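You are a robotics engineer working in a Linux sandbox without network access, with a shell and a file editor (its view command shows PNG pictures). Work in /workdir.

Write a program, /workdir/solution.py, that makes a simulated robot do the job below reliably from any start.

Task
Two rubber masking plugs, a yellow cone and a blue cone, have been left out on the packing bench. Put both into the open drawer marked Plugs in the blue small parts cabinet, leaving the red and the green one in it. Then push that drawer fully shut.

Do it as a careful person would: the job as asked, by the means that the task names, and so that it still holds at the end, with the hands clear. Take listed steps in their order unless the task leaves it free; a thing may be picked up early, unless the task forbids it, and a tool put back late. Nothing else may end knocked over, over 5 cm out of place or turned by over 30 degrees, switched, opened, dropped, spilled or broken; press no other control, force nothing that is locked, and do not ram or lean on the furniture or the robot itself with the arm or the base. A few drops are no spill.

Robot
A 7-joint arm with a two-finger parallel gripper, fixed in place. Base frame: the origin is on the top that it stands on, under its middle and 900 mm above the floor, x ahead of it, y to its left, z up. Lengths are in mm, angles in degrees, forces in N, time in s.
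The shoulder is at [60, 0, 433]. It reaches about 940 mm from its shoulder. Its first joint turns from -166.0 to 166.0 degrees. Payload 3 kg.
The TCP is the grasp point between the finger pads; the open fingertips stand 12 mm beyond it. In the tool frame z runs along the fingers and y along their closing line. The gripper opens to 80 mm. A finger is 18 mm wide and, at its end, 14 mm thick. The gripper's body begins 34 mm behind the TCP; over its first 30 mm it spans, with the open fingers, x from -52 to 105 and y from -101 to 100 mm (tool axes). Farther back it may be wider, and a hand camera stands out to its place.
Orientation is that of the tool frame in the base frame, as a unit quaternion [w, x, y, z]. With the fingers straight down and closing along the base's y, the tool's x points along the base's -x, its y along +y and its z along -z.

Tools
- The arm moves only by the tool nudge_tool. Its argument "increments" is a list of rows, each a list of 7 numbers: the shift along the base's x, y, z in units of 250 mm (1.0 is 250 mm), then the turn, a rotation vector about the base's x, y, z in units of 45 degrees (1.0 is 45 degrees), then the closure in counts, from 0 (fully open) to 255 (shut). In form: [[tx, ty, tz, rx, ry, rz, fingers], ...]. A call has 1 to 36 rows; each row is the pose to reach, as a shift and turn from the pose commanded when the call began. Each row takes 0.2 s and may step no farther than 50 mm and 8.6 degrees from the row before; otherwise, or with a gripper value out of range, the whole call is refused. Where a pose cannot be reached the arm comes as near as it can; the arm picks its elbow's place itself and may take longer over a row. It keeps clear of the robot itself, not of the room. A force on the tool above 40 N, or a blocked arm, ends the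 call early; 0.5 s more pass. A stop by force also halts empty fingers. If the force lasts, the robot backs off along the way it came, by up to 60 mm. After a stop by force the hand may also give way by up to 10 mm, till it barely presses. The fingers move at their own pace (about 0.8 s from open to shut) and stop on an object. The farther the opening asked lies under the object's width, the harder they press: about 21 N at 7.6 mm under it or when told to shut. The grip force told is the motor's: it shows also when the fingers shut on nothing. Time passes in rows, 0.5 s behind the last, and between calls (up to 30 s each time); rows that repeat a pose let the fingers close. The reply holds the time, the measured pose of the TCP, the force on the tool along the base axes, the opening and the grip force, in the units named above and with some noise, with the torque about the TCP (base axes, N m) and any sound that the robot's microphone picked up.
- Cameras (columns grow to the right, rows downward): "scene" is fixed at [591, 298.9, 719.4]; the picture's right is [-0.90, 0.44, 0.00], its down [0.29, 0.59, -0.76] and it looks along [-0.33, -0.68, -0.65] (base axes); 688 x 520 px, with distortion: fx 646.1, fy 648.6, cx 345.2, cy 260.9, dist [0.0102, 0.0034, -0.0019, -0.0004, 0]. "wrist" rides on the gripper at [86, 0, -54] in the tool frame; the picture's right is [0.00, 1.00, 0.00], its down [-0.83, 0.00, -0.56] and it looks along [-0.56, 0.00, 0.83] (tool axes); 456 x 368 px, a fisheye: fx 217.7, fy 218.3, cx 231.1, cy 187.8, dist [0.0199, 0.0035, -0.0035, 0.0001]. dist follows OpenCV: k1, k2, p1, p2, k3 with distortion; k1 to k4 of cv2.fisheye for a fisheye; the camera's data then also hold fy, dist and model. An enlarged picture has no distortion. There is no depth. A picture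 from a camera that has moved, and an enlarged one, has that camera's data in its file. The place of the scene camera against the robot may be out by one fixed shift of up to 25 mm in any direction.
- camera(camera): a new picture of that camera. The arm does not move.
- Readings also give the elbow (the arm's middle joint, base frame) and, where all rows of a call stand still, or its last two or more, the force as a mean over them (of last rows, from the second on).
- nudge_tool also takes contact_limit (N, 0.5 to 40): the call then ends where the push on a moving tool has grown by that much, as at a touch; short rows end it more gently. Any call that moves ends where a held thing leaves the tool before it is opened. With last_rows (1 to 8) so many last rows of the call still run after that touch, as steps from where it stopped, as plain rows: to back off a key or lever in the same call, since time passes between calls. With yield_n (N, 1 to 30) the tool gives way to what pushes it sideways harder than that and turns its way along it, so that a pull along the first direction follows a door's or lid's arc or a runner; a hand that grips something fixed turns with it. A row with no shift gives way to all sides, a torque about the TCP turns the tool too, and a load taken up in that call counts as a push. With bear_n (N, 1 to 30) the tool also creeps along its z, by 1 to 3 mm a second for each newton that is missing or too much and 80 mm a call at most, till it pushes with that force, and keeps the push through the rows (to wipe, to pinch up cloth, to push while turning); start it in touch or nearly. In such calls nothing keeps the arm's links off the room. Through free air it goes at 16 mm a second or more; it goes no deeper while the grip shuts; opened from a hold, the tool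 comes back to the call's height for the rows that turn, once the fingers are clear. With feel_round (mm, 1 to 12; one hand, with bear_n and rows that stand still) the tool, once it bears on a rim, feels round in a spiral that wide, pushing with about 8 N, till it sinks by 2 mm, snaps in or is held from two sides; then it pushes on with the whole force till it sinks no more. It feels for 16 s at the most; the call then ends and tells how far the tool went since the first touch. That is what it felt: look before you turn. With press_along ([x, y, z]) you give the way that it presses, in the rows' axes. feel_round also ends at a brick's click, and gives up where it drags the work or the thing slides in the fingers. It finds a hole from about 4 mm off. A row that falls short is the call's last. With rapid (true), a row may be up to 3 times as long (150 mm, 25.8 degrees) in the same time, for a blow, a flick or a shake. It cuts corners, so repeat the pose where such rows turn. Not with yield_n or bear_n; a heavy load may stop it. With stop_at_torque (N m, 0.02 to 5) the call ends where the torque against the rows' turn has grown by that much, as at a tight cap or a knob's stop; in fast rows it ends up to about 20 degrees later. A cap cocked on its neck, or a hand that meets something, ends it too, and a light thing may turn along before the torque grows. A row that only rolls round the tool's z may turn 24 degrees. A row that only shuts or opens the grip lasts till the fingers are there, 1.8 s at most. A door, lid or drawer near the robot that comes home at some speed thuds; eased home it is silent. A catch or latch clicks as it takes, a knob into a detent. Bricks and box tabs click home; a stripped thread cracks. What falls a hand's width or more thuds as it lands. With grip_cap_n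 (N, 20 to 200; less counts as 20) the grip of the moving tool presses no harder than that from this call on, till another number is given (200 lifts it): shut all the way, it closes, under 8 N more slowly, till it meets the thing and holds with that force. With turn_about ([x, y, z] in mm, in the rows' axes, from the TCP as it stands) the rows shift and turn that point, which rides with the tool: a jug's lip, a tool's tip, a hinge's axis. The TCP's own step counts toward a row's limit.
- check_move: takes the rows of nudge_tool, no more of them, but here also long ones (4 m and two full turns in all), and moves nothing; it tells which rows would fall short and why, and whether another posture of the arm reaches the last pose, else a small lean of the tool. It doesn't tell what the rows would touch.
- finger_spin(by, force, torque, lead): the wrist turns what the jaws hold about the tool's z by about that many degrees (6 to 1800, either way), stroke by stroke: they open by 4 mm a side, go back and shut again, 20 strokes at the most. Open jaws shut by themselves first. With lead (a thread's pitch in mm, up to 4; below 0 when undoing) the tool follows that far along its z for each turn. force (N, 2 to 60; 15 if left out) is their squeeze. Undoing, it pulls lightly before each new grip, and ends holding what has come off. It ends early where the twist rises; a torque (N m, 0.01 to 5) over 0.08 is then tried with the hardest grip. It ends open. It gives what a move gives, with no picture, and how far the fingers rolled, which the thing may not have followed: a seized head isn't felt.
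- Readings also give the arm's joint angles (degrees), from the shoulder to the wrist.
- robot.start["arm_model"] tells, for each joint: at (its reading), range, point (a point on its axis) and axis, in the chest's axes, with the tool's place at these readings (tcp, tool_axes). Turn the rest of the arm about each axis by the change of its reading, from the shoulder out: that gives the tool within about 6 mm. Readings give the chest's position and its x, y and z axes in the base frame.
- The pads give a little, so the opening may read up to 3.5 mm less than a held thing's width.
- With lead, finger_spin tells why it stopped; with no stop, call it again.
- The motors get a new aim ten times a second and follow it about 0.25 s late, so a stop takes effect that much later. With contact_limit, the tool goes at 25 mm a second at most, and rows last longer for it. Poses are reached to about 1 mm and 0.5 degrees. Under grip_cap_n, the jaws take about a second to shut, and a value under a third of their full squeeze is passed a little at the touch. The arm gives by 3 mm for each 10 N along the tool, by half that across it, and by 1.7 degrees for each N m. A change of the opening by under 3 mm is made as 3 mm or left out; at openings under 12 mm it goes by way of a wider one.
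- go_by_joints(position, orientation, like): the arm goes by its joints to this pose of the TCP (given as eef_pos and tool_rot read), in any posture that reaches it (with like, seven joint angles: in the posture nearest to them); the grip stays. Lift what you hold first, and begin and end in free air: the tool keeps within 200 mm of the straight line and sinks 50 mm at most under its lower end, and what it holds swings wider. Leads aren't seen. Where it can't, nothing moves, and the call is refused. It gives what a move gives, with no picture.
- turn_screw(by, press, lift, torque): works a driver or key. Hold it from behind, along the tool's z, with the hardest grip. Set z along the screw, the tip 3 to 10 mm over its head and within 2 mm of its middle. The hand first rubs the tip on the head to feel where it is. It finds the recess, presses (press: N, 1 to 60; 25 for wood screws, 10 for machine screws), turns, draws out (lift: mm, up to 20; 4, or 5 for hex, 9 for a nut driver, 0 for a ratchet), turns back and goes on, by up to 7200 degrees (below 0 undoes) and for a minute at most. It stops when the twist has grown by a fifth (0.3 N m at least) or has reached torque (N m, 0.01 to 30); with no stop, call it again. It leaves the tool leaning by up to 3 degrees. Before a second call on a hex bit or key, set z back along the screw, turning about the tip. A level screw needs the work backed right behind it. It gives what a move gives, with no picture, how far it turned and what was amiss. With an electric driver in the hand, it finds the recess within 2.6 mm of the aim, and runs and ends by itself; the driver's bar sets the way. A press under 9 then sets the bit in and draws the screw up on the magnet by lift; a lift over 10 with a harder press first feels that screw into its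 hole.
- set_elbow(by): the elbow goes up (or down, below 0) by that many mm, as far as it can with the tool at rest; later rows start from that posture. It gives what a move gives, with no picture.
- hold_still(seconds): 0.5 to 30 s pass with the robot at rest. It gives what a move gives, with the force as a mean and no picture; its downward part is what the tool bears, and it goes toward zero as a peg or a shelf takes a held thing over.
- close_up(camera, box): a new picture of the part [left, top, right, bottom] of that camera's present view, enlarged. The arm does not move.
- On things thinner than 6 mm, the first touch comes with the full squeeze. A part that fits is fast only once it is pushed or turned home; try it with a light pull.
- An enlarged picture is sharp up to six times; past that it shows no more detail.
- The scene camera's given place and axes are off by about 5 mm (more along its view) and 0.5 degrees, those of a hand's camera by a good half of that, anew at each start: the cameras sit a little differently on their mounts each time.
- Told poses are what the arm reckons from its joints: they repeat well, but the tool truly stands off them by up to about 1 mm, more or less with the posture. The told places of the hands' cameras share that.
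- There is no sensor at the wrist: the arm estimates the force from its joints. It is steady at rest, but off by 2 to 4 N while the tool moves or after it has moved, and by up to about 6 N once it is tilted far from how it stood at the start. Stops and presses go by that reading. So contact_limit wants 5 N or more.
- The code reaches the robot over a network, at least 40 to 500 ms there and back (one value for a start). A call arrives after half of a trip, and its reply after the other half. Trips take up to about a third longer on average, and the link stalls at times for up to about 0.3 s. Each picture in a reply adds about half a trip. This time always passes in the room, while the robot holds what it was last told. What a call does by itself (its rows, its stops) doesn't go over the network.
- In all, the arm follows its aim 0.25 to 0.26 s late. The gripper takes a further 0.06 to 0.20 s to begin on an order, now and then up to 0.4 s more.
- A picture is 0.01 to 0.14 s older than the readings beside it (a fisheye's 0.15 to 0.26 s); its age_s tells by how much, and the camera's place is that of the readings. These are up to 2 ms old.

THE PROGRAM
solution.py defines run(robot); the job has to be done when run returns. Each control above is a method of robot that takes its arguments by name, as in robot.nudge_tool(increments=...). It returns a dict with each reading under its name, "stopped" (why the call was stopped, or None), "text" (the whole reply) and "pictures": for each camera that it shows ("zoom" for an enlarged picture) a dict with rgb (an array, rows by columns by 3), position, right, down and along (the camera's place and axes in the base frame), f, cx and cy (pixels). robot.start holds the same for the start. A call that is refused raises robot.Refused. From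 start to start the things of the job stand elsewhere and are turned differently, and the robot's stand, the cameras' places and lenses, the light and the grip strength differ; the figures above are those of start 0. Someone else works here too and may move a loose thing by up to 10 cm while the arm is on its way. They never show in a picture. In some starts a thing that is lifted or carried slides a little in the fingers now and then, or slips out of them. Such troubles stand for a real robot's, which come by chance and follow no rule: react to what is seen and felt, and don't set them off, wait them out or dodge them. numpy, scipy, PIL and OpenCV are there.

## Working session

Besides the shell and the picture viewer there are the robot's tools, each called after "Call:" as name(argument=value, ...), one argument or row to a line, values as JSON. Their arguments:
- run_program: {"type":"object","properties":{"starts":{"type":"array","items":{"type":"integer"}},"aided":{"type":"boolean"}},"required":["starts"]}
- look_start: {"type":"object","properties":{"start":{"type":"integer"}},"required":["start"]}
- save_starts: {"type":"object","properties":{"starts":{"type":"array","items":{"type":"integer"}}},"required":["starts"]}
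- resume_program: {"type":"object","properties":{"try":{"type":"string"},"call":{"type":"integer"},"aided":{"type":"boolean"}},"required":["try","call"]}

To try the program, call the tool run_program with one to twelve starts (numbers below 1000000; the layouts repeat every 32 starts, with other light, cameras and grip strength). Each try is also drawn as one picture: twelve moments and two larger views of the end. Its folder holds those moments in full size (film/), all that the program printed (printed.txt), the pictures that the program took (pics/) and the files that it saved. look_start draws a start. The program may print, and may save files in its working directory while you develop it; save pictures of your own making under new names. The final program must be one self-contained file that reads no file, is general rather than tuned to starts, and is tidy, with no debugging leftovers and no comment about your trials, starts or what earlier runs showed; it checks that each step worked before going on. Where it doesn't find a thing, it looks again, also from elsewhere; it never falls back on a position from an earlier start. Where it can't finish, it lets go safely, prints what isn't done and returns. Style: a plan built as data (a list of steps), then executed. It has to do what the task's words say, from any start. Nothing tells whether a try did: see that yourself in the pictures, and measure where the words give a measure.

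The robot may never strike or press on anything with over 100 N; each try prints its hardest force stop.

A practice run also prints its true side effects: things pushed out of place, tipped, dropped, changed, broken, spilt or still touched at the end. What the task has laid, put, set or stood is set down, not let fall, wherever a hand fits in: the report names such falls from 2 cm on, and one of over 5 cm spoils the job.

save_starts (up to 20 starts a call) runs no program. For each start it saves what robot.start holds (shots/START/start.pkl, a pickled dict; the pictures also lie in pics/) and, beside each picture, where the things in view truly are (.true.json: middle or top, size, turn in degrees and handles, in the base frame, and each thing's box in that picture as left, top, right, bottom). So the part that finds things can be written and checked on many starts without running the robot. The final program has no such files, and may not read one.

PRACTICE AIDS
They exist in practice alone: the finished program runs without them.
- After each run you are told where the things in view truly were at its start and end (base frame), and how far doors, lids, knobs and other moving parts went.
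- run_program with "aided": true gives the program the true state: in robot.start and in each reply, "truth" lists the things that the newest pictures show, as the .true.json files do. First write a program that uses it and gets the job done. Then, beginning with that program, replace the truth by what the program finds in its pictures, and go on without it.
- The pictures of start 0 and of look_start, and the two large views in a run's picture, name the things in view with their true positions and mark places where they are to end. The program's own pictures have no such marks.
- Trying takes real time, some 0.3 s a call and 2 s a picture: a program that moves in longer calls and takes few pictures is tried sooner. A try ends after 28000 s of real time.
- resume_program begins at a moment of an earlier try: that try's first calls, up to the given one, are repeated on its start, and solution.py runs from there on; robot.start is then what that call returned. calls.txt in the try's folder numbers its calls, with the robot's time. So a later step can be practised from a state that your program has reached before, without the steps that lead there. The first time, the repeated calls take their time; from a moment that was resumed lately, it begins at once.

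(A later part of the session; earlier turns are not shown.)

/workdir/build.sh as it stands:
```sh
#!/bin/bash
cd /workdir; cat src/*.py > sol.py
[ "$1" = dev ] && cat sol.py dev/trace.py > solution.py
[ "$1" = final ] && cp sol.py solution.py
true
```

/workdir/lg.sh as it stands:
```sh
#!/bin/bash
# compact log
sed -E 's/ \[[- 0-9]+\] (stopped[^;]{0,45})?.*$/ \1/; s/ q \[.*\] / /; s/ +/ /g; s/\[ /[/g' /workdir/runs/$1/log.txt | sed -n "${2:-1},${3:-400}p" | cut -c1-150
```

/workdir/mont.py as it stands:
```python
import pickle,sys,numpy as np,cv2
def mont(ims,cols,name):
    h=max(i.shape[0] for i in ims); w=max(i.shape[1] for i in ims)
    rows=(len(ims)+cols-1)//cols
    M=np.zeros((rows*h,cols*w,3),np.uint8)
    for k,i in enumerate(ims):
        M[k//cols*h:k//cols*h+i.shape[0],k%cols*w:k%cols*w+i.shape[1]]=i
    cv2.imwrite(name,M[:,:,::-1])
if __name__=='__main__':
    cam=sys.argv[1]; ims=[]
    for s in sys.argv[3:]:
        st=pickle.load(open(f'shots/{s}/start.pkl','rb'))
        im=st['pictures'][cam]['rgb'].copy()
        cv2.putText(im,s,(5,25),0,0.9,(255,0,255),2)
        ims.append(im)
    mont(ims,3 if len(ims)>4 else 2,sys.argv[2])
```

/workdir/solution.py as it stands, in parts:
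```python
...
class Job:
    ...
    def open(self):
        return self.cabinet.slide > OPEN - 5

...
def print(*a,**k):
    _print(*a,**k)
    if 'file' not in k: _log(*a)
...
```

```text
truly, at the start (base frame, mm): masking cone middle [225.0, -184.0, 13.0], turned -170.0 degrees; parts plugs top [513.0, -245.0, 21.0], turned 180.0 degrees; masking cone middle [374.0, -110.0, 13.0], turned -155.0 degrees; plugs parts drawer middle [513.0, -211.0, 40.0], slid to 130.0 (shut 0.0, open 152.0); size six parts drawer middle [350.0, -341.0, 298.0], slid to 0.0 (shut 0.0, open 152.0); hex bolt middle [350.0, -336.0, 283.0], turned 166.0 degrees; pins parts drawer middle [350.0, -341.0, 212.0], slid to 0.0 (shut 0.0, open 152.0); size five parts drawer middle [513.0, -341.0, 298.0], slid to 0.0 (shut 0.0, open 152.0); hex bolt middle [188.0, -340.0, 285.0], turned 176.0 degrees; size eight parts drawer middle [187.0, -341.0, 298.0], slid to 0.0 (shut 0.0, open 152.0); rivets parts drawer middle [513.0, -341.0, 212.0], slid to 0.0 (shut 0.0, open 152.0); springs parts drawer middle [187.0, -341.0, 212.0], slid to 0.0 (shut 0.0, open 152.0); ties parts drawer middle [350.0, -341.0, 126.0], slid to 0.0 (shut 0.0, open 152.0); clips parts drawer middle [513.0, -341.0, 126.0], slid to 0.0 (shut 0.0, open 152.0); tips parts drawer middle [187.0, -341.0, 126.0], slid to 0.0 (shut 0.0, open 152.0); spray nozzle middle [188.0, -337.0, 128.0], turned 168.0 degrees
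truly, at the end (base frame, mm): plugs parts drawer middle [513.0, -341.0, 40.0], slid to -0.0 (shut 0.0, open 152.0); packing paper wad middle [532.0, 35.0, 21.0]; rivets parts drawer middle [513.0, -341.0, 212.0], slid to 0.0 (shut 0.0, open 152.0); clips parts drawer middle [513.0, -341.0, 126.0], slid to 0.0 (shut 0.0, open 152.0); sample box middle [289.0, 20.0, 22.0], turned 170.0 degrees; size five parts drawer middle [513.0, -341.0, 298.0], slid to 0.0 (shut 0.0, open 152.0); ties parts drawer middle [350.0, -341.0, 126.0], slid to 0.0 (shut 0.0, open 152.0); circlips parts drawer middle [676.0, -341.0, 212.0], slid to 0.0 (shut 0.0, open 152.0); lamps parts drawer middle [676.0, -341.0, 126.0], slid to 0.0 (shut 0.0, open 152.0); shims parts drawer middle [350.0, -341.0, 40.0], slid to -0.0 (shut 0.0, open 152.0); size four parts drawer middle [676.0, -341.0, 298.0], slid to 0.0 (shut 0.0, open 152.0); caps parts drawer middle [676.0, -341.0, 40.0], slid to 0.0 (shut 0.0, open 152.0); shipping carton middle [810.0, -10.0, 50.0], turned 180.0 degrees; steel shim middle [352.0, -416.0, 22.0], turned -172.0 degrees; tips parts drawer middle [187.0, -341.0, 126.0], slid to 0.0 (shut 0.0, open 152.0); size eight parts drawer middle [187.0, -341.0, 298.0], slid to 0.0 (shut 0.0, open 152.0)
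truly, parts that move: plugs parts drawer slides from 0 (shut) to 152 (open) mm: 130 at the start, -0 to 130 on the way, -0 at the end; size six parts drawer slides from 0 (shut) to 152 (open) mm: 0 at the start, 0 to 0 on the way, 0 at the end; pins parts drawer slides from 0 (shut) to 152 (open) mm: 0 at the start, 0 to 0 on the way, 0 at the end; size five parts drawer slides from 0 (shut) to 152 (open) mm: 0 at the start, 0 to 0 on the way, 0 at the end; size eight parts drawer slides from 0 (shut) to 152 (open) mm: 0 at the start, 0 to 0 on the way, 0 at the end; rivets parts drawer slides from 0 (shut) to 152 (open) mm: 0 at the start, 0 to 0 on the way, 0 at the end; springs parts drawer slides from 0 (shut) to 152 (open) mm: 0 at the start, 0 to 0 on the way, 0 at the end; ties parts drawer slides from 0 (shut) to 152 (open) mm: 0 at the start, 0 to 0 on the way, 0 at the end
done: find the cabinet and the plugs
done: put the blue plug into the drawer
done: make room beside it
done: put the yellow plug into the drawer
done: see that the plugs are in the drawer
done: push the drawer shut

start 1007: the program ran to its end; ended at 279 s after 127 calls; force stops 0; side effects: none; picture: runs/027_start1007/film.png
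truly, at the start (base frame, mm): masking cone middle [243.0, -268.0, 13.0], turned -95.0 degrees; parts plugs top [119.0, -465.0, 21.0], turned 135.0 degrees; masking cone middle [227.0, -324.0, 13.0], turned -98.0 degrees; plugs parts drawer middle [143.0, -441.0, 40.0], slid to 130.0 (shut 0.0, open 152.0); packing paper wad middle [331.0, -281.0, 21.0]
truly, at the end (base frame, mm): plugs parts drawer middle [51.0, -533.0, 40.0], slid to -0.0 (shut 0.0, open 152.0); packing paper wad middle [331.0, -281.0, 21.0]; rivets parts drawer middle [51.0, -533.0, 212.0], slid to 0.0 (shut 0.0, open 152.0); sample box middle [216.0, -109.0, 22.0], turned 125.0 degrees; clips parts drawer middle [51.0, -533.0, 126.0], slid to 0.0 (shut 0.0, open 152.0); size five parts drawer middle [51.0, -533.0, 298.0], slid to 0.0 (shut 0.0, open 152.0); pins parts drawer middle [-64.0, -418.0, 212.0], slid to 0.0 (shut 0.0, open 152.0); masking cone middle [58.0, -530.0, 34.0], turned 135.0 degrees; ties parts drawer middle [-64.0, -418.0, 126.0], slid to 0.0 (shut 0.0, open 152.0); size six parts drawer middle [-64.0, -418.0, 298.0], slid to 0.0 (shut 0.0, open 152.0); circlips parts drawer middle [166.0, -649.0, 212.0], slid to 0.0 (shut 0.0, open 152.0); lamps parts drawer middle [166.0, -649.0, 126.0], slid to 0.0 (shut 0.0, open 152.0); shims parts drawer middle [-64.0, -418.0, 40.0], slid to 0.0 (shut 0.0, open 152.0); size four parts drawer middle [166.0, -649.0, 298.0], slid to 0.0 (shut 0.0, open 152.0); caps parts drawer middle [166.0, -649.0, 40.0], slid to 0.0 (shut 0.0, open 152.0); shipping carton middle [495.0, -509.0, 50.0], turned 135.0 degrees
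truly, parts that move: plugs parts drawer slides from 0 (shut) to 152 (open) mm: 130 at the start, -0 to 130 on the way, -0 at the end; size five parts drawer slides from 0 (shut) to 152 (open) mm: 0 at the start, 0 to 0 on the way, 0 at the end; size six parts drawer slides from 0 (shut) to 152 (open) mm: 0 at the start, 0 to 0 on the way, 0 at the end; rivets parts drawer slides from 0 (shut) to 152 (open) mm: 0 at the start, 0 to 0 on the way, 0 at the end; pins parts drawer slides from 0 (shut) to 152 (open) mm: 0 at the start, 0 to 0 on the way, 0 at the end; size four parts drawer slides from 0 (shut) to 152 (open) mm: 0 at the start, 0 to 0 on the way, 0 at the end; clips parts drawer slides from 0 (shut) to 152 (open) mm: 0 at the start, 0 to 0 on the way, 0 at the end; size eight parts drawer slides from 0 (shut) to 152 (open) mm: 0 at the start, 0 to 0 on the way, 0 at the end
done: find the cabinet and the plugs
  setback: the blue plug is not where it was
done: put the blue plug into the drawer
done: make room beside it
  setback: a move was stopped (the held thing left the tool; the commanded pose is now the measured one)
done: put the yellow plug into the drawer
done: see that the plugs are in the drawer
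done: push the drawer shut

start 1008: the program ran to its end; ended at 179 s after 87 calls; force stops 0; side effects: none; picture: runs/027_start1008/film.png
truly, at the start (base frame, mm): masking cone middle [319.0, -42.0, 13.0], turned 136.0 degrees; parts plugs top [563.0, -195.0, 21.0], turned 180.0 degrees; masking cone middle [368.0, -126.0, 13.0], turned 170.0 degrees; plugs parts drawer middle [563.0, -161.0, 40.0], slid to 130.0 (shut 0.0, open 152.0); packing paper wad middle [582.0, 85.0, 21.0]
truly, at the end (base frame, mm): plugs parts drawer middle [563.0, -291.0, 40.0], slid to -0.0 (shut 0.0, open 152.0); packing paper wad middle [582.0, 85.0, 21.0]; rivets parts drawer middle [563.0, -291.0, 212.0], slid to 0.0 (shut 0.0, open 152.0); clips parts drawer middle [563.0, -291.0, 126.0], slid to 0.0 (shut 0.0, open 152.0); size five parts drawer middle [563.0, -291.0, 298.0], slid to 0.0 (shut 0.0, open 152.0); pins parts drawer middle [400.0, -291.0, 212.0], slid to 0.0 (shut 0.0, open 152.0); ties parts drawer middle [400.0, -291.0, 126.0], slid to 0.0 (shut 0.0, open 152.0); sample box middle [298.0, 70.0, 22.0], turned 170.0 degrees; size six parts drawer middle [400.0, -291.0, 298.0], slid to 0.0 (shut 0.0, open 152.0); circlips parts drawer middle [726.0, -291.0, 212.0], slid to 0.0 (shut 0.0, open 152.0); lamps parts drawer middle [726.0, -291.0, 126.0], slid to 0.0 (shut 0.0, open 152.0); shims parts drawer middle [400.0, -291.0, 40.0], slid to 0.0 (shut 0.0, open 152.0); size four parts drawer middle [726.0, -291.0, 298.0], slid to 0.0 (shut 0.0, open 152.0); caps parts drawer middle [726.0, -291.0, 40.0], slid to -0.0 (shut 0.0, open 152.0); shipping carton middle [860.0, 40.0, 50.0], turned 180.0 degrees; masking cone middle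 [562.0, -365.0, 34.0], turned 177.0 degrees
truly, parts that move: plugs parts drawer slides from 0 (shut) to 152 (open) mm: 130 at the start, -0 to 130 on the way, -0 at the end; size five parts drawer slides from 0 (shut) to 152 (open) mm: 0 at the start, 0 to 0 on the way, 0 at the end; size six parts drawer slides from 0 (shut) to 152 (open) mm: 0 at the start, 0 to 0 on the way, 0 at the end; rivets parts drawer slides from 0 (shut) to 152 (open) mm: 0 at the start, 0 to 0 on the way, 0 at the end; pins parts drawer slides from 0 (shut) to 152 (open) mm: 0 at the start, 0 to 0 on the way, 0 at the end; size four parts drawer slides from 0 (shut) to 152 (open) mm: 0 at the start, 0 to 0 on the way, 0 at the end; clips parts drawer slides from 0 (shut) to 152 (open) mm: 0 at the start, 0 to 0 on the way, 0 at the end; circlips parts drawer slides from 0 (shut) to 152 (open) mm: 0 at the start, 0 to 0 on the way, 0 at the end
done: find the cabinet and the plugs
done: put the blue plug into the drawer
done: make room beside it
done: put the yellow plug into the drawer
done: see that the plugs are in the drawer
done: push the drawer shut

start 1009: the program ran to its end; ended at 217 s after 104 calls; force stops 0; side effects: none; picture: runs/027_start1009/film.png
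truly, at the start (base frame, mm): masking cone middle [148.0, -317.0, 13.0], turned 93.0 degrees; parts plugs top [225.0, -571.0, 21.0], turned 135.0 degrees; masking cone middle [199.0, -423.0, 13.0], turned 77.0 degrees; plugs parts drawer middle [249.0, -547.0, 40.0], slid to 130.0 (shut 0.0, open 152.0); size eight parts drawer middle [-74.0, -409.0, 298.0], slid to 0.0 (shut 0.0, open 152.0); size ten parts drawer middle [-189.0, -294.0, 298.0], slid to 0.0 (shut 0.0, open 152.0); springs parts drawer middle [-74.0, -409.0, 212.0], slid to 0.0 (shut 0.0, open 152.0); size six parts drawer middle [42.0, -524.0, 298.0], slid to 0.0 (shut 0.0, open 152.0); seals parts drawer middle [-189.0, -294.0, 212.0], slid to 0.0 (shut 0.0, open 152.0); pins parts drawer middle [42.0, -524.0, 212.0], slid to 0.0 (shut 0.0, open 152.0); tips parts drawer middle [-74.0, -409.0, 126.0], slid to 0.0 (shut 0.0, open 152.0); spray nozzle middle [-70.0, -406.0, 128.0], turned 123.0 degrees; collets parts drawer middle [-189.0, -294.0, 126.0], slid to 0.0 (shut 0.0, open 152.0); ties parts drawer middle [42.0, -524.0, 126.0], slid to 0.0 (shut 0.0, open 152.0); size five parts drawer middle [157.0, -639.0, 298.0], slid to 0.0 (shut 0.0, open 152.0); keys parts drawer middle [-74.0, -409.0, 40.0], slid to 0.0 (shut 0.0, open 152.0)
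truly, at the end (base frame, mm): plugs parts drawer middle [157.0, -639.0, 40.0], slid to -0.0 (shut 0.0, open 152.0); packing paper wad middle [437.0, -387.0, 21.0]; rivets parts drawer middle [157.0, -639.0, 212.0], slid to 0.0 (shut 0.0, open 152.0); clips parts drawer middle [157.0, -639.0, 126.0], slid to 0.0 (shut 0.0, open 152.0); sample box middle [255.0, -226.0, 22.0], turned 125.0 degrees; size five parts drawer middle [157.0, -639.0, 298.0], slid to 0.0 (shut 0.0, open 152.0); ties parts drawer middle [42.0, -524.0, 126.0], slid to 0.0 (shut 0.0, open 152.0); circlips parts drawer middle [272.0, -755.0, 212.0], slid to 0.0 (shut 0.0, open 152.0); lamps parts drawer middle [272.0, -755.0, 126.0], slid to 0.0 (shut 0.0, open 152.0); shims parts drawer middle [42.0, -524.0, 40.0], slid to 0.0 (shut 0.0, open 152.0); size four parts drawer middle [272.0, -755.0, 298.0], slid to 0.0 (shut 0.0, open 152.0); caps parts drawer middle [272.0, -755.0, 40.0], slid to 0.0 (shut 0.0, open 152.0); shipping carton middle [601.0, -615.0, 50.0], turned 135.0 degrees; steel shim middle [-10.0, -579.0, 22.0], turned 143.0 degrees; tips parts drawer middle [-74.0, -409.0, 126.0], slid to 0.0 (shut 0.0, open 152.0); size eight parts drawer middle [-74.0, -409.0, 298.0], slid to 0.0 (shut 0.0, open 152.0)
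truly, parts that move: plugs parts drawer slides from 0 (shut) to 152 (open) mm: 130 at the start, -0 to 130 on the way, -0 at the end; size eight parts drawer slides from 0 (shut) to 152 (open) mm: 0 at the start, 0 to 0 on the way, 0 at the end; size ten parts drawer slides from 0 (shut) to 152 (open) mm: 0 at the start, 0 to 0 on the way, 0 at the end; springs parts drawer slides from 0 (shut) to 152 (open) mm: 0 at the start, 0 to 0 on the way, 0 at the end; size six parts drawer slides from 0 (shut) to 152 (open) mm: 0 at the start, 0 to 0 on the way, 0 at the end; seals parts drawer slides from 0 (shut) to 152 (open) mm: 0 at the start, 0 to 0 on the way, 0 at the end; pins parts drawer slides from 0 (shut) to 152 (open) mm: 0 at the start, 0 to 0 on the way, 0 at the end; tips parts drawer slides from 0 (shut) to 152 (open) mm: 0 at the start, 0 to 0 on the way, 0 at the end
done: find the cabinet and the plugs
  setback: the blue plug is not where it was
done: put the blue plug into the drawer
done: make room beside it
done: put the yellow plug into the drawer
done: see that the plugs are in the drawer
done: push the drawer shut

start 1010: the program ran to its end; ended at 225 s after 101 calls; force stops 0; side effects: none; picture: runs/027_start1010/film.png
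truly, at the start (base frame, mm): masking cone middle [347.0, -42.0, 13.0], turned -42.0 degrees; parts plugs top [513.0, -245.0, 21.0], turned 180.0 degrees; masking cone middle [402.0, -84.0, 13.0], turned -126.0 degrees; plugs parts drawer middle [513.0, -211.0, 40.0], slid to 130.0 (shut 0.0, open 152.0); size six parts drawer middle [350.0, -341.0, 298.0], slid to 0.0 (shut 0.0, open 152.0); size five parts drawer middle [513.0, -341.0, 298.0], slid to 0.0 (shut 0.0, open 152.0); pins parts drawer middle [350.0, -341.0, 212.0], slid to 0.0 (shut 0.0, open 152.0); rivets parts drawer middle [513.0, -341.0, 212.0], slid to 0.0 (shut 0.0, open 152.0); size eight parts drawer middle [187.0, -341.0, 298.0], slid to 0.0 (shut 0.0, open 152.0); ties parts drawer middle [350.0, -341.0, 126.0], slid to 0.0 (shut 0.0, open 152.0); size four parts drawer middle [676.0, -341.0, 298.0], slid to 0.0 (shut 0.0, open 152.0); clips parts drawer middle [513.0, -341.0, 126.0], slid to 0.0 (shut 0.0, open 152.0); masking cone middle [516.0, -204.0, 34.0], turned -180.0 degrees; springs parts drawer middle [187.0, -341.0, 212.0], slid to 0.0 (shut 0.0, open 152.0); packing paper wad middle [532.0, 35.0, 21.0]; circlips parts drawer middle [676.0, -341.0, 212.0], slid to 0.0 (shut 0.0, open 152.0)
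truly, at the end (base frame, mm): plugs parts drawer middle [513.0, -341.0, 40.0], slid to -0.0 (shut 0.0, open 152.0); packing paper wad middle [532.0, 35.0, 21.0]; rivets parts drawer middle [513.0, -341.0, 212.0], slid to 0.0 (shut 0.0, open 152.0); clips parts drawer middle [513.0, -341.0, 126.0], slid to 0.0 (shut 0.0, open 152.0); sample box middle [330.0, 73.0, 22.0], turned 170.0 degrees; size five parts drawer middle [513.0, -341.0, 298.0], slid to 0.0 (shut 0.0, open 152.0); pins parts drawer middle [350.0, -341.0, 212.0], slid to 0.0 (shut 0.0, open 152.0); masking cone middle [516.0, -334.0, 34.0], turned -180.0 degrees; ties parts drawer middle [350.0, -341.0, 126.0], slid to 0.0 (shut 0.0, open 152.0); size six parts drawer middle [350.0, -341.0, 298.0], slid to 0.0 (shut 0.0, open 152.0); circlips parts drawer middle [676.0, -341.0, 212.0], slid to 0.0 (shut 0.0, open 152.0); lamps parts drawer middle [676.0, -341.0, 126.0], slid to 0.0 (shut 0.0, open 152.0); shims parts drawer middle [350.0, -341.0, 40.0], slid to -0.0 (shut 0.0, open 152.0); size four parts drawer middle [676.0, -341.0, 298.0], slid to 0.0 (shut 0.0, open 152.0); caps parts drawer middle [676.0, -341.0, 40.0], slid to -0.0 (shut 0.0, open 152.0); shipping carton middle [810.0, -10.0, 50.0], turned 180.0 degrees
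truly, parts that move: plugs parts drawer slides from 0 (shut) to 152 (open) mm: 130 at the start, -0 to 130 on the way, -0 at the end; size six parts drawer slides from 0 (shut) to 152 (open) mm: 0 at the start, 0 to 0 on the way, 0 at the end; size five parts drawer slides from 0 (shut) to 152 (open) mm: 0 at the start, 0 to 0 on the way, 0 at the end; pins parts drawer slides from 0 (shut) to 152 (open) mm: 0 at the start, 0 to 0 on the way, 0 at the end; rivets parts drawer slides from 0 (shut) to 152 (open) mm: 0 at the start, 0 to 0 on the way, 0 at the end; size eight parts drawer slides from 0 (shut) to 152 (open) mm: 0 at the start, 0 to 0 on the way, 0 at the end; ties parts drawer slides from 0 (shut) to 152 (open) mm: 0 at the start, 0 to 0 on the way, 0 at the end; size four parts drawer slides from 0 (shut) to 152 (open) mm: 0 at the start, 0 to 0 on the way, 0 at the end
done: find the cabinet and the plugs
done: put the blue plug into the drawer
done: make room beside it
  setback: the yellow plug is not between the fingers
done: put the yellow plug into the drawer
done: see that the plugs are in the drawer
done: push the drawer shut

start 1011: the program ran to its end; ended at 232 s after 103 calls; force stops 0; side effects: none; picture: runs/027_start1011/film.png
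truly, at the start (base frame, mm): masking cone middle [144.0, 57.0, 13.0], turned -93.0 degrees; parts plugs top [465.0, 119.0, 21.0], turned -135.0 degrees; masking cone middle [298.0, 189.0, 13.0], turned -46.0 degrees; plugs parts drawer middle [441.0, 142.0, 40.0], slid to 130.0 (shut 0.0, open 152.0); size four parts drawer middle [649.0, 166.0, 298.0], slid to 0.0 (shut 0.0, open 152.0); size five parts drawer middle [533.0, 51.0, 298.0], slid to 0.0 (shut 0.0, open 152.0); circlips parts drawer middle [649.0, 166.0, 212.0], slid to 0.0 (shut 0.0, open 152.0); rivets parts drawer middle [533.0, 51.0, 212.0], slid to 0.0 (shut 0.0, open 152.0); lamps parts drawer middle [649.0, 166.0, 126.0], slid to 0.0 (shut 0.0, open 152.0); size three parts drawer middle [764.0, 281.0, 298.0], slid to 0.0 (shut 0.0, open 152.0); clips parts drawer middle [533.0, 51.0, 126.0], slid to 0.0 (shut 0.0, open 152.0); masking cone middle [438.0, 149.0, 34.0], turned -135.0 degrees; washers parts drawer middle [764.0, 281.0, 212.0], slid to 0.0 (shut 0.0, open 152.0); size six parts drawer middle [418.0, -65.0, 298.0], slid to 0.0 (shut 0.0, open 152.0); masking cone middle [493.0, 89.0, 34.0], turned -138.0 degrees; pins parts drawer middle [418.0, -65.0, 212.0], slid to 0.0 (shut 0.0, open 152.0)
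truly, at the end (base frame, mm): plugs parts drawer middle [533.0, 51.0, 40.0], slid to -0.0 (shut 0.0, open 152.0); packing paper wad middle [281.0, 331.0, 21.0]; sample box middle [178.0, 206.0, 22.0], turned -145.0 degrees; rivets parts drawer middle [533.0, 51.0, 212.0], slid to 0.0 (shut 0.0, open 152.0); clips parts drawer middle [533.0, 51.0, 126.0], slid to 0.0 (shut 0.0, open 152.0); size five parts drawer middle [533.0, 51.0, 298.0], slid to 0.0 (shut 0.0, open 152.0); pins parts drawer middle [418.0, -65.0, 212.0], slid to 0.0 (shut 0.0, open 152.0); masking cone middle [530.0, 57.0, 34.0], turned -135.0 degrees; ties parts drawer middle [418.0, -65.0, 126.0], slid to 0.0 (shut 0.0, open 152.0); size six parts drawer middle [418.0, -65.0, 298.0], slid to 0.0 (shut 0.0, open 152.0); circlips parts drawer middle [649.0, 166.0, 212.0], slid to 0.0 (shut 0.0, open 152.0); lamps parts drawer middle [649.0, 166.0, 126.0], slid to 0.0 (shut 0.0, open 152.0); shims parts drawer middle [418.0, -65.0, 40.0], slid to 0.0 (shut 0.0, open 152.0); size four parts drawer middle [649.0, 166.0, 298.0], slid to 0.0 (shut 0.0, open 152.0); caps parts drawer middle [649.0, 166.0, 40.0], slid to 0.0 (shut 0.0, open 152.0); shipping carton middle [509.0, 495.0, 50.0], turned -135.0 degrees
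truly, parts that move: plugs parts drawer slides from 0 (shut) to 152 (open) mm: 130 at the start, -0 to 130 on the way, -0 at the end; size four parts drawer slides from 0 (shut) to 152 (open) mm: 0 at the start, 0 to 0 on the way, 0 at the end; size five parts drawer slides from 0 (shut) to 152 (open) mm: 0 at the start, 0 to 0 on the way, 0 at the end; circlips parts drawer slides from 0 (shut) to 152 (open) mm: 0 at the start, 0 to 0 on the way, 0 at the end; rivets parts drawer slides from 0 (shut) to 152 (open) mm: 0 at the start, 0 to 0 on the way, 0 at the end; lamps parts drawer slides from 0 (shut) to 152 (open) mm: 0 at the start, 0 to 0 on the way, 0 at the end; size three parts drawer slides from 0 (shut) to 152 (open) mm: 0 at the start, 0 to 0 on the way, 0 at the end; clips parts drawer slides from 0 (shut) to 152 (open) mm: 0 at the start, 0 to 0 on the way, 0 at the end
done: find the cabinet and the plugs
done: put the blue plug into the drawer
done: make room beside it
done: put the yellow plug into the drawer
done: see that the plugs are in the drawer
done: push the drawer shut
```

```bash
cd /workdir; ls runs | tail -13; cat shots.py; ls runs/027_start1000/pics | tail -5; ./lg.sh 027_start1010 | grep -v '^find_cl\|^fit_cab\|^measure' | grep -v 'x[123] r' | sed -n '24,70p' | cut -c1-150
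```

```text
026_start3
027_start1000
027_start1001
027_start1002
027_start1003
027_start1004
027_start1005
027_start1006
027_start1007
027_start1008
027_start1009
027_start1010
027_start1011
import pickle,sys,numpy as np,cv2
from mont import mont
d=pickle.load(open(f'runs/{sys.argv[1]}/shots.pkl','rb'))
ks=[int(k) for k in sys.argv[2:]] or range(len(d['shots']))
ims=[]
for k in ks:
    im=np.ascontiguousarray((255*(d['shots'][k]['pic']['rgb']/255.)**0.75).astype(np.uint8));cv2.putText(im,f"{k} t{d['shots'][k]['t']:.0f}",(5,20),0,0.6,(255,0,255),2);ims.append(im)
print(len(d['shots']));mont(ims,3,'v/a.png')
104_wrist.png
107_wrist.json
107_wrist.png
120_wrist.json
120_wrist.png
 35 nudge [22.9 112.2 130.3] w 0.0 F [1.7, 1.1, -0.9] 
 36 nudge [22.7 99.8 48.1] w 0.0 F [1.5, 0.9, -0.1] 
 37 nudge [23. 99.7 41.4] w 0.0 F [1.9, -0.3, -0.7] 
 38 nudge [-10.7 99.4 41.4] w 0.0 F [3.0, -0.1, -0.8] 
 39 nudge [22.4 99.3 40.8] w 0.0 F [1.9, 0.2, -0.8] 
 40 nudge [22.5 112.5 130.9] w 0.0 F [1.9, 0.5, -0.4] 
 44 nudge [-0.1 160.3 170.3] w 79.9 F [-0.2, 1.1, -0.3] 
 see y[-166.2 231.7 13. ]x4 r[2.6 68.7 34. ]x4 b[-34.2 98.9 34. ]x1
done: make room beside it
plan_grasp gap 11.2 m 12 [-166.2 231.7 21. ] ypr [-68. 0. 0.] s 131 n 1/7 0s
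 47 nudge [-165.9 231.7 104.9] w 36.0 F [2.7, 0.8, -0.7] 
 see y[-166. 232.4 13. ]x4 r[2.6 68.7 34. ]x4 b[-34.2 98.9 34. ]x1
 49 nudge [-166.6 231.2 63. ] w 36.0 F [1.9, -0.6, -0.2] 
 see y[-165.9 232.8 13. ]x4 r[2.6 68.7 34. ]x4 b[-34.2 98.9 34. ]x1
 51 nudge [-165.7 232.2 21.2] w 36.0 F [0.9, 0.1, 1.2] 
 52 nudge [-165.8 232.2 21.3] w 17.0 F [0.2, -0.3, 2.7] 
 53 nudge [-166.7 231.5 93.1] w 0.0 F [3.3, 1.5, -0.3] stopped in row 6: the held thing left the tool
 check every row is in reach
 55 nudge [-165.1 231.1 92.4] w 0.0 F [1.9, 1.2, 0.2] 
 56 nudge [-164.7 232.4 105.3] w 0.0 F [-0.7, -0.7, -0.1] 
 setback: the yellow plug is not between the fingers
 59 nudge [-20.1 200.2 190.2] w 79.7 F [1.0, 0.9, 0.0] 
 see y[-163.1 256.1 9.5][-0.5 0.8 -0.1]x1 g[-1.4 -16.3 34. ]x1
 see y[-163.1 256.5 9.5][-0.5 0.8 -0.1]x2 g[-0.9 -14.3 34. ]x2
plan_grasp gap 9.7 m 10 [-162.6 256.2 17.4] ypr [-68. 15. -0.] s 130 n 1/8 1s
 68 nudge [-162.8 248.8 112.4] w 36.0 F [3.2, -0.4, 0.3] 
plan_grasp gap 10.6 m 11 [-161. 255.2 20.9] ypr [-68. 15. -0.] s 130 n 1/7 1s
 72 nudge [-165.2 245.9 60.4] w 36.0 F [3.1, 0.8, 0.5] 
 74 nudge [-160.9 255.7 21.3] w 36.0 F [1.5, 1.1, 0.9] 
 75 nudge [-160.8 255.6 21. ] w 18.7 F [1.5, 0.9, 1.3] 
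 76 nudge [-164.8 246.7 102.9] w 18.7 F [2.6, 0.4, -0.2] 
plan_stowing gap 6.5 m 8 [10.4 98. 44.5] ypr [90. -0. -0.] s 130 n 2/10 0s
 80 nudge [10.1 97.9 65.5] w 18.7 F [3.1, 0.4, -1.2] 
 81 nudge [10.2 97.7 45.2] w 18.7 F [2.6, 1.7, 1.5] 
 82 nudge [10.2 97.7 45.2] w 24.7 F [2.3, 1.6, 0.0] 
 83 nudge [11.1 117.6 147.4] w 24.7 F [1.3, 0.0, -1.1] 
 87 nudge [-0.1 160.6 169.5] w 79.7 F [1.5, 0.7, -0.3] 
done: put the yellow plug into the drawer
 see b[-34.4 98.9 34. ]x4 r[2.7 68.8 34. ]x4 y[12. 101.7 30.5][0.2 -1. -0.1]x2
done: see that the plugs are in the drawer
plan_slide gap 7.3 m 12 [-0. 183.5 49.5] ypr [-90. -52. 0.] s 130 n 1/5 1s
 92 nudge [-3.2 190.9 100. ] w 0.0 F [-1.1, -0.7, -0.4] 
 93 nudge [-0.6 183.2 49.4] w 0.0 F [0.3, -1.7, -0.3] 
 94 nudge [-0.5 53.4 50.1] w 0.0 F [-2.3, 3.1, 3.2] 
 95 nudge [-0.6 44.2 50.3] w 0.0 F [-9.8, 25.8, 7.6] 
 96 nudge [-0.8 169.3 48.2] w 0.0 F [0.1, -1.7, -1.0] 
 97 nudge [-2.8 190.2 99.4] w 0.0 F [0.1, -0.9, 0.3] 
```

```bash
cd /workdir; cat mont.py; cat > verify.py <<'E'
import sys,glob,cv2,numpy as np
ims=[]
for d in sorted(sum((glob.glob(f'runs/{a}*') for a in sys.argv[1:]),[])):
    f=sorted(glob.glob(d+'/pics/*_wrist.png'),key=lambda s:int(s.split('/')[-1].split('_')[0]))[-2]
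    im=cv2.imread(f)[20:260,108:348]
    im=(255*(im/max(np.percentile(im,97),1)).clip(0,1)**0.7).astype(np.uint8)
    im=cv2.resize(im,(330,330),interpolation=cv2.INTER_CUBIC);cv2.putText(im,d.split('start')[1],(5,20),0,0.7,(255,0,255),2);ims.append(im)
while len(ims)%4: ims.append(0*ims[0])
cv2.imwrite('v/a.png',np.vstack([np.hstack(ims[k:k+4]) for k in range(0,len(ims),4)]))
E
python verify.py 027_
```

```text
import pickle,sys,numpy as np,cv2
def mont(ims,cols,name):
    h=max(i.shape[0] for i in ims); w=max(i.shape[1] for i in ims)
    rows=(len(ims)+cols-1)//cols
    M=np.zeros((rows*h,cols*w,3),np.uint8)
    for k,i in enumerate(ims):
        M[k//cols*h:k//cols*h+i.shape[0],k%cols*w:k%cols*w+i.shape[1]]=i
    cv2.imwrite(name,M[:,:,::-1])
if __name__=='__main__':
    cam=sys.argv[1]; ims=[]
    for s in sys.argv[3:]:
        st=pickle.load(open(f'shots/{s}/start.pkl','rb'))
        im=st['pictures'][cam]['rgb'].copy()
        cv2.putText(im,s,(5,25),0,0.9,(255,0,255),2)
        ims.append(im)
    mont(ims,3 if len(ims)>4 else 2,sys.argv[2])
```

View /workdir/v/a.png

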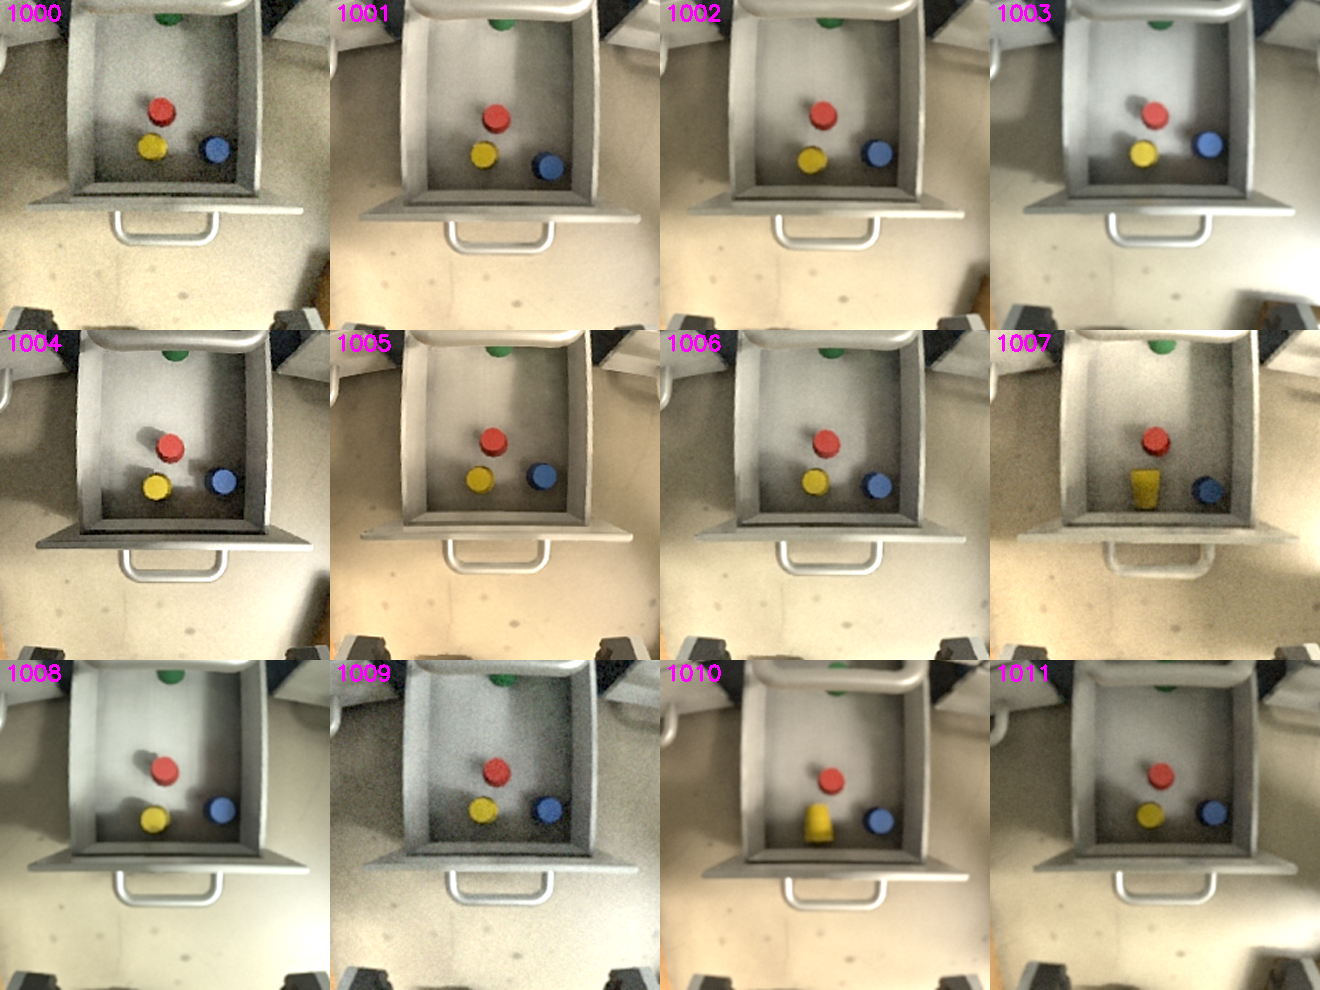

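```bash
cd /workdir; ./build.sh final; wc -l solution.py; python -c "import ast;ast.parse(open('solution.py').read());print('ok')"; python -m pyflakes solution.py 2>&1 | head; grep -n 'open(\|pickle\|truth\|_log\|import \|print(' solution.py; grep -n '#' solution.py | cut -c1-150; awk 'length>120' solution.py | wc -l
```

```text
1463 solution.py
ok
python3.13: No module named pyflakes
6:from contextlib import suppress
7:from dataclasses import dataclass, replace
8:from functools import cached_property
10:import cv2
11:import numpy as np
12:from scipy.ndimage import map_coordinates
13:from scipy.optimize import least_squares
14:from scipy.sparse.csgraph import dijkstra
15:from scipy.spatial.transform import Rotation
1152:    def open(self):
1449:            print(f'  setback: {setback}')
1458:            print(f'done: {name}')
1460:            print(f"not done ({reason}): {'; '.join(name for name, _, _ in PLAN[done:])}")
17:# Shapes of the cabinet and of the plugs.
116:# ---------------------------------------------------------------- the arm and what it can run into
295:        berth = 9 * (np.abs(balls[:, 1]) > 80)  # The robot keeps the ends of its hand farther from its column.
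321:# ---------------------------------------------------------------- finding ways for the arm
455:# ---------------------------------------------------------------- driving the robot
605:# ---------------------------------------------------------------- pictures
703:# ---------------------------------------------------------------- finding the cabinet
847:# ---------------------------------------------------------------- finding plugs and clutter
975:# ---------------------------------------------------------------- choosing grasps, places and pushes
977:SQUARE = 18.0       # A plug taken with no more pitch than this can go straight into the drawer.
1127:# ---------------------------------------------------------------- the job
1129:# Places to look from: u, v and z of the TCP, the camera's side as a turn from u, and the pitch.
1161:    # Looking
1237:    # Handling
1343:    # The steps
0
```

Call:
run_program(
  starts=[1012,1013,1014,1015,1016,1017,1018,1019,1020,1021,1022,1023],
)

```text
start 1012: the program ran to its end; ended at 188 s after 82 calls; force stops 0; side effects: none; picture: runs/028_start1012/film.png
truly, at the start (base frame, mm): masking cone middle [178.0, -280.0, 13.0], turned -175.0 degrees; parts plugs top [225.0, -571.0, 21.0], turned 135.0 degrees; masking cone middle [184.0, -399.0, 13.0], turned -80.0 degrees; plugs parts drawer middle [249.0, -547.0, 40.0], slid to 130.0 (shut 0.0, open 152.0); size six parts drawer middle [42.0, -524.0, 298.0], slid to 0.0 (shut 0.0, open 152.0); size five parts drawer middle [157.0, -639.0, 298.0], slid to 0.0 (shut 0.0, open 152.0); pins parts drawer middle [42.0, -524.0, 212.0], slid to 0.0 (shut 0.0, open 152.0); rivets parts drawer middle [157.0, -639.0, 212.0], slid to 0.0 (shut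 0.0, open 152.0); ties parts drawer middle [42.0, -524.0, 126.0], slid to 0.0 (shut 0.0, open 152.0); sample box middle [240.0, -211.0, 22.0], turned 125.0 degrees; springs parts drawer middle [-74.0, -409.0, 212.0], slid to 0.0 (shut 0.0, open 152.0); packing paper wad middle [437.0, -387.0, 21.0]; size four parts drawer middle [272.0, -755.0, 298.0], slid to 0.0 (shut 0.0, open 152.0); masking cone middle [256.0, -544.0, 34.0], turned 135.0 degrees; clips parts drawer middle [157.0, -639.0, 126.0], slid to 0.0 (shut 0.0, open 152.0); circlips parts drawer middle [272.0, -755.0, 212.0], slid to 0.0 (shut 0.0, open 152.0)
truly, at the end (base frame, mm): plugs parts drawer middle [157.0, -639.0, 40.0], slid to -0.0 (shut 0.0, open 152.0); packing paper wad middle [437.0, -387.0, 21.0]; rivets parts drawer middle [157.0, -639.0, 212.0], slid to 0.0 (shut 0.0, open 152.0); clips parts drawer middle [157.0, -639.0, 126.0], slid to 0.0 (shut 0.0, open 152.0); size five parts drawer middle [157.0, -639.0, 298.0], slid to 0.0 (shut 0.0, open 152.0); sample box middle [240.0, -211.0, 22.0], turned 125.0 degrees; pins parts drawer middle [42.0, -524.0, 212.0], slid to 0.0 (shut 0.0, open 152.0); ties parts drawer middle [42.0, -524.0, 126.0], slid to 0.0 (shut 0.0, open 152.0); hex bolt middle [45.0, -521.0, 283.0], turned 121.0 degrees; size six parts drawer middle [42.0, -524.0, 298.0], slid to 0.0 (shut 0.0, open 152.0); circlips parts drawer middle [272.0, -755.0, 212.0], slid to 0.0 (shut 0.0, open 152.0); lamps parts drawer middle [272.0, -755.0, 126.0], slid to 0.0 (shut 0.0, open 152.0); shims parts drawer middle [42.0, -524.0, 40.0], slid to 0.0 (shut 0.0, open 152.0); size four parts drawer middle [272.0, -755.0, 298.0], slid to 0.0 (shut 0.0, open 152.0); caps parts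 drawer middle [272.0, -755.0, 40.0], slid to 0.0 (shut 0.0, open 152.0); shipping carton middle [601.0, -615.0, 50.0], turned 135.0 degrees
truly, parts that move: plugs parts drawer slides from 0 (shut) to 152 (open) mm: 130 at the start, -0 to 130 on the way, -0 at the end; size six parts drawer slides from 0 (shut) to 152 (open) mm: 0 at the start, 0 to 0 on the way, 0 at the end; size five parts drawer slides from 0 (shut) to 152 (open) mm: 0 at the start, 0 to 0 on the way, 0 at the end; pins parts drawer slides from 0 (shut) to 152 (open) mm: 0 at the start, 0 to 0 on the way, 0 at the end; rivets parts drawer slides from 0 (shut) to 152 (open) mm: 0 at the start, 0 to 0 on the way, 0 at the end; ties parts drawer slides from 0 (shut) to 152 (open) mm: 0 at the start, 0 to 0 on the way, 0 at the end; springs parts drawer slides from 0 (shut) to 152 (open) mm: 0 at the start, 0 to 0 on the way, 0 at the end; size four parts drawer slides from 0 (shut) to 152 (open) mm: 0 at the start, 0 to 0 on the way, 0 at the end
done: find the cabinet and the plugs
done: put the blue plug into the drawer
done: make room beside it
done: put the yellow plug into the drawer
done: see that the plugs are in the drawer
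done: push the drawer shut

start 1013: the program ran to its end; ended at 176 s after 88 calls; force stops 0; side effects: none; picture: runs/028_start1013/film.png
truly, at the start (base frame, mm): masking cone middle [18.0, -189.0, 13.0], turned 166.0 degrees; parts plugs top [119.0, -465.0, 21.0], turned 135.0 degrees; masking cone middle [76.0, -325.0, 13.0], turned 146.0 degrees; plugs parts drawer middle [143.0, -441.0, 40.0], slid to 130.0 (shut 0.0, open 152.0); packing paper wad middle [331.0, -281.0, 21.0]; shipping carton middle [495.0, -509.0, 50.0], turned 135.0 degrees; sample box middle [153.0, -125.0, 22.0], turned 125.0 degrees
truly, at the end (base frame, mm): plugs parts drawer middle [51.0, -533.0, 40.0], slid to -0.0 (shut 0.0, open 152.0); packing paper wad middle [331.0, -281.0, 21.0]; rivets parts drawer middle [51.0, -533.0, 212.0], slid to 0.0 (shut 0.0, open 152.0); clips parts drawer middle [51.0, -533.0, 126.0], slid to 0.0 (shut 0.0, open 152.0); sample box middle [153.0, -125.0, 22.0], turned 125.0 degrees; size five parts drawer middle [51.0, -533.0, 298.0], slid to 0.0 (shut 0.0, open 152.0); pins parts drawer middle [-64.0, -418.0, 212.0], slid to 0.0 (shut 0.0, open 152.0); ties parts drawer middle [-64.0, -418.0, 126.0], slid to 0.0 (shut 0.0, open 152.0); size six parts drawer middle [-64.0, -418.0, 298.0], slid to 0.0 (shut 0.0, open 152.0); circlips parts drawer middle [166.0, -649.0, 212.0], slid to 0.0 (shut 0.0, open 152.0); lamps parts drawer middle [166.0, -649.0, 126.0], slid to 0.0 (shut 0.0, open 152.0); shims parts drawer middle [-64.0, -418.0, 40.0], slid to -0.0 (shut 0.0, open 152.0); size four parts drawer middle [166.0, -649.0, 298.0], slid to 0.0 (shut 0.0, open 152.0); caps parts drawer middle [166.0, -649.0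, 40.0], slid to 0.0 (shut 0.0, open 152.0); shipping carton middle [495.0, -509.0, 50.0], turned 135.0 degrees; steel shim middle [-116.0, -472.0, 22.0], turned 143.0 degrees
truly, parts that move: plugs parts drawer slides from 0 (shut) to 152 (open) mm: 130 at the start, -0 to 130 on the way, -0 at the end; size five parts drawer slides from 0 (shut) to 152 (open) mm: 0 at the start, 0 to 0 on the way, 0 at the end; size six parts drawer slides from 0 (shut) to 152 (open) mm: 0 at the start, 0 to 0 on the way, 0 at the end; rivets parts drawer slides from 0 (shut) to 152 (open) mm: 0 at the start, 0 to 0 on the way, 0 at the end; pins parts drawer slides from 0 (shut) to 152 (open) mm: 0 at the start, 0 to 0 on the way, 0 at the end; size four parts drawer slides from 0 (shut) to 152 (open) mm: 0 at the start, 0 to 0 on the way, 0 at the end; circlips parts drawer slides from 0 (shut) to 152 (open) mm: 0 at the start, 0 to 0 on the way, 0 at the end; clips parts drawer slides from 0 (shut) to 152 (open) mm: 0 at the start, 0 to 0 on the way, 0 at the end
done: find the cabinet and the plugs
done: put the blue plug into the drawer
done: make room beside it
done: put the yellow plug into the drawer
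done: see that the plugs are in the drawer
done: push the drawer shut

start 1014: the program ran to its end; ended at 216 s after 104 calls; force stops 0; side effects: none; picture: runs/028_start1014/film.png
truly, at the start (base frame, mm): masking cone middle [74.0, -194.0, 13.0], turned -113.0 degrees; parts plugs top [119.0, -465.0, 21.0], turned 135.0 degrees; masking cone middle [163.0, -205.0, 13.0], turned -179.0 degrees; plugs parts drawer middle [143.0, -441.0, 40.0], slid to 130.0 (shut 0.0, open 152.0); packing paper wad middle [331.0, -281.0, 21.0]; shipping carton middle [495.0, -509.0, 50.0], turned 135.0 degrees; sample box middle [213.0, -112.0, 22.0], turned 125.0 degrees; masking cone middle [149.0, -438.0, 34.0], turned 135.0 degrees; size four parts drawer middle [166.0, -649.0, 298.0], slid to 0.0 (shut 0.0, open 152.0); size five parts drawer middle [51.0, -533.0, 298.0], slid to 0.0 (shut 0.0, open 152.0); circlips parts drawer middle [166.0, -649.0, 212.0], slid to 0.0 (shut 0.0, open 152.0)
truly, at the end (base frame, mm): plugs parts drawer middle [51.0, -533.0, 40.0], slid to -0.0 (shut 0.0, open 152.0); packing paper wad middle [331.0, -281.0, 21.0]; sample box middle [213.0, -112.0, 22.0], turned 125.0 degrees; clips parts drawer middle [51.0, -533.0, 126.0], slid to 0.0 (shut 0.0, open 152.0); pins parts drawer middle [-64.0, -418.0, 212.0], slid to 0.0 (shut 0.0, open 152.0); ties parts drawer middle [-64.0, -418.0, 126.0], slid to 0.0 (shut 0.0, open 152.0); size six parts drawer middle [-64.0, -418.0, 298.0], slid to 0.0 (shut 0.0, open 152.0); circlips parts drawer middle [166.0, -649.0, 212.0], slid to 0.0 (shut 0.0, open 152.0); lamps parts drawer middle [166.0, -649.0, 126.0], slid to 0.0 (shut 0.0, open 152.0); shims parts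 drawer middle [-64.0, -418.0, 40.0], slid to -0.0 (shut 0.0, open 152.0); size four parts drawer middle [166.0, -649.0, 298.0], slid to 0.0 (shut 0.0, open 152.0); caps parts drawer middle [166.0, -649.0, 40.0], slid to -0.0 (shut 0.0, open 152.0); shipping carton middle [495.0, -509.0, 50.0], turned 135.0 degrees; hex bolt middle [-117.0, -471.0, 283.0], turned 147.0 degrees; steel shim middle [-116.0, -472.0, 22.0], turned 143.0 degrees; springs parts drawer middle [-180.0, -303.0, 212.0], slid to 0.0 (shut 0.0, open 152.0)
truly, parts that move: plugs parts drawer slides from 0 (shut) to 152 (open) mm: 130 at the start, -0 to 130 on the way, -0 at the end; size four parts drawer slides from 0 (shut) to 152 (open) mm: 0 at the start, 0 to 0 on the way, 0 at the end; size five parts drawer slides from 0 (shut) to 152 (open) mm: 0 at the start, 0 to 0 on the way, 0 at the end; circlips parts drawer slides from 0 (shut) to 152 (open) mm: 0 at the start, 0 to 0 on the way, 0 at the end; size six parts drawer slides from 0 (shut) to 152 (open) mm: 0 at the start, 0 to 0 on the way, 0 at the end; rivets parts drawer slides from 0 (shut) to 152 (open) mm: 0 at the start, 0 to 0 on the way, 0 at the end; pins parts drawer slides from 0 (shut) to 152 (open) mm: 0 at the start, 0 to 0 on the way, 0 at the end; size eight parts drawer slides from 0 (shut) to 152 (open) mm: 0 at the start, 0 to 0 on the way, 0 at the end
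done: find the cabinet and the plugs
  setback: the blue plug is not where it was
done: put the blue plug into the drawer
done: make room beside it
done: put the yellow plug into the drawer
done: see that the plugs are in the drawer
done: push the drawer shut

start 1015: the program ran to its end; ended at 185 s after 83 calls; force stops 0; side effects: none; picture: runs/028_start1015/film.png
truly, at the start (base frame, mm): masking cone middle [230.0, -72.0, 13.0], turned 32.0 degrees; parts plugs top [513.0, -195.0, 21.0], turned 180.0 degrees; masking cone middle [329.0, -24.0, 13.0], turned -152.0 degrees; plugs parts drawer middle [513.0, -161.0, 40.0], slid to 130.0 (shut 0.0, open 152.0); size five parts drawer middle [513.0, -291.0, 298.0], slid to 0.0 (shut 0.0, open 152.0); size six parts drawer middle [350.0, -291.0, 298.0], slid to 0.0 (shut 0.0, open 152.0); rivets parts drawer middle [513.0, -291.0, 212.0], slid to 0.0 (shut 0.0, open 152.0); pins parts drawer middle [350.0, -291.0, 212.0], slid to 0.0 (shut 0.0, open 152.0); clips parts drawer middle [513.0, -291.0, 126.0], slid to 0.0 (shut 0.0, open 152.0); size four parts drawer middle [676.0, -291.0, 298.0], slid to 0.0 (shut 0.0, open 152.0); ties parts drawer middle [350.0, -291.0, 126.0], slid to 0.0 (shut 0.0, open 152.0); masking cone middle [516.0, -154.0, 34.0], turned -180.0 degrees; circlips parts drawer middle [676.0, -291.0, 212.0], slid to 0.0 (shut 0.0, open 152.0); size eight parts drawer middle [187.0, -291.0, 298.0], slid to 0.0 (shut 0.0, open 152.0); masking cone middle [512.0, -235.0, 34.0], turned 177.0 degrees; springs parts drawer middle [187.0, -291.0, 212.0], slid to 0.0 (shut 0.0, open 152.0)
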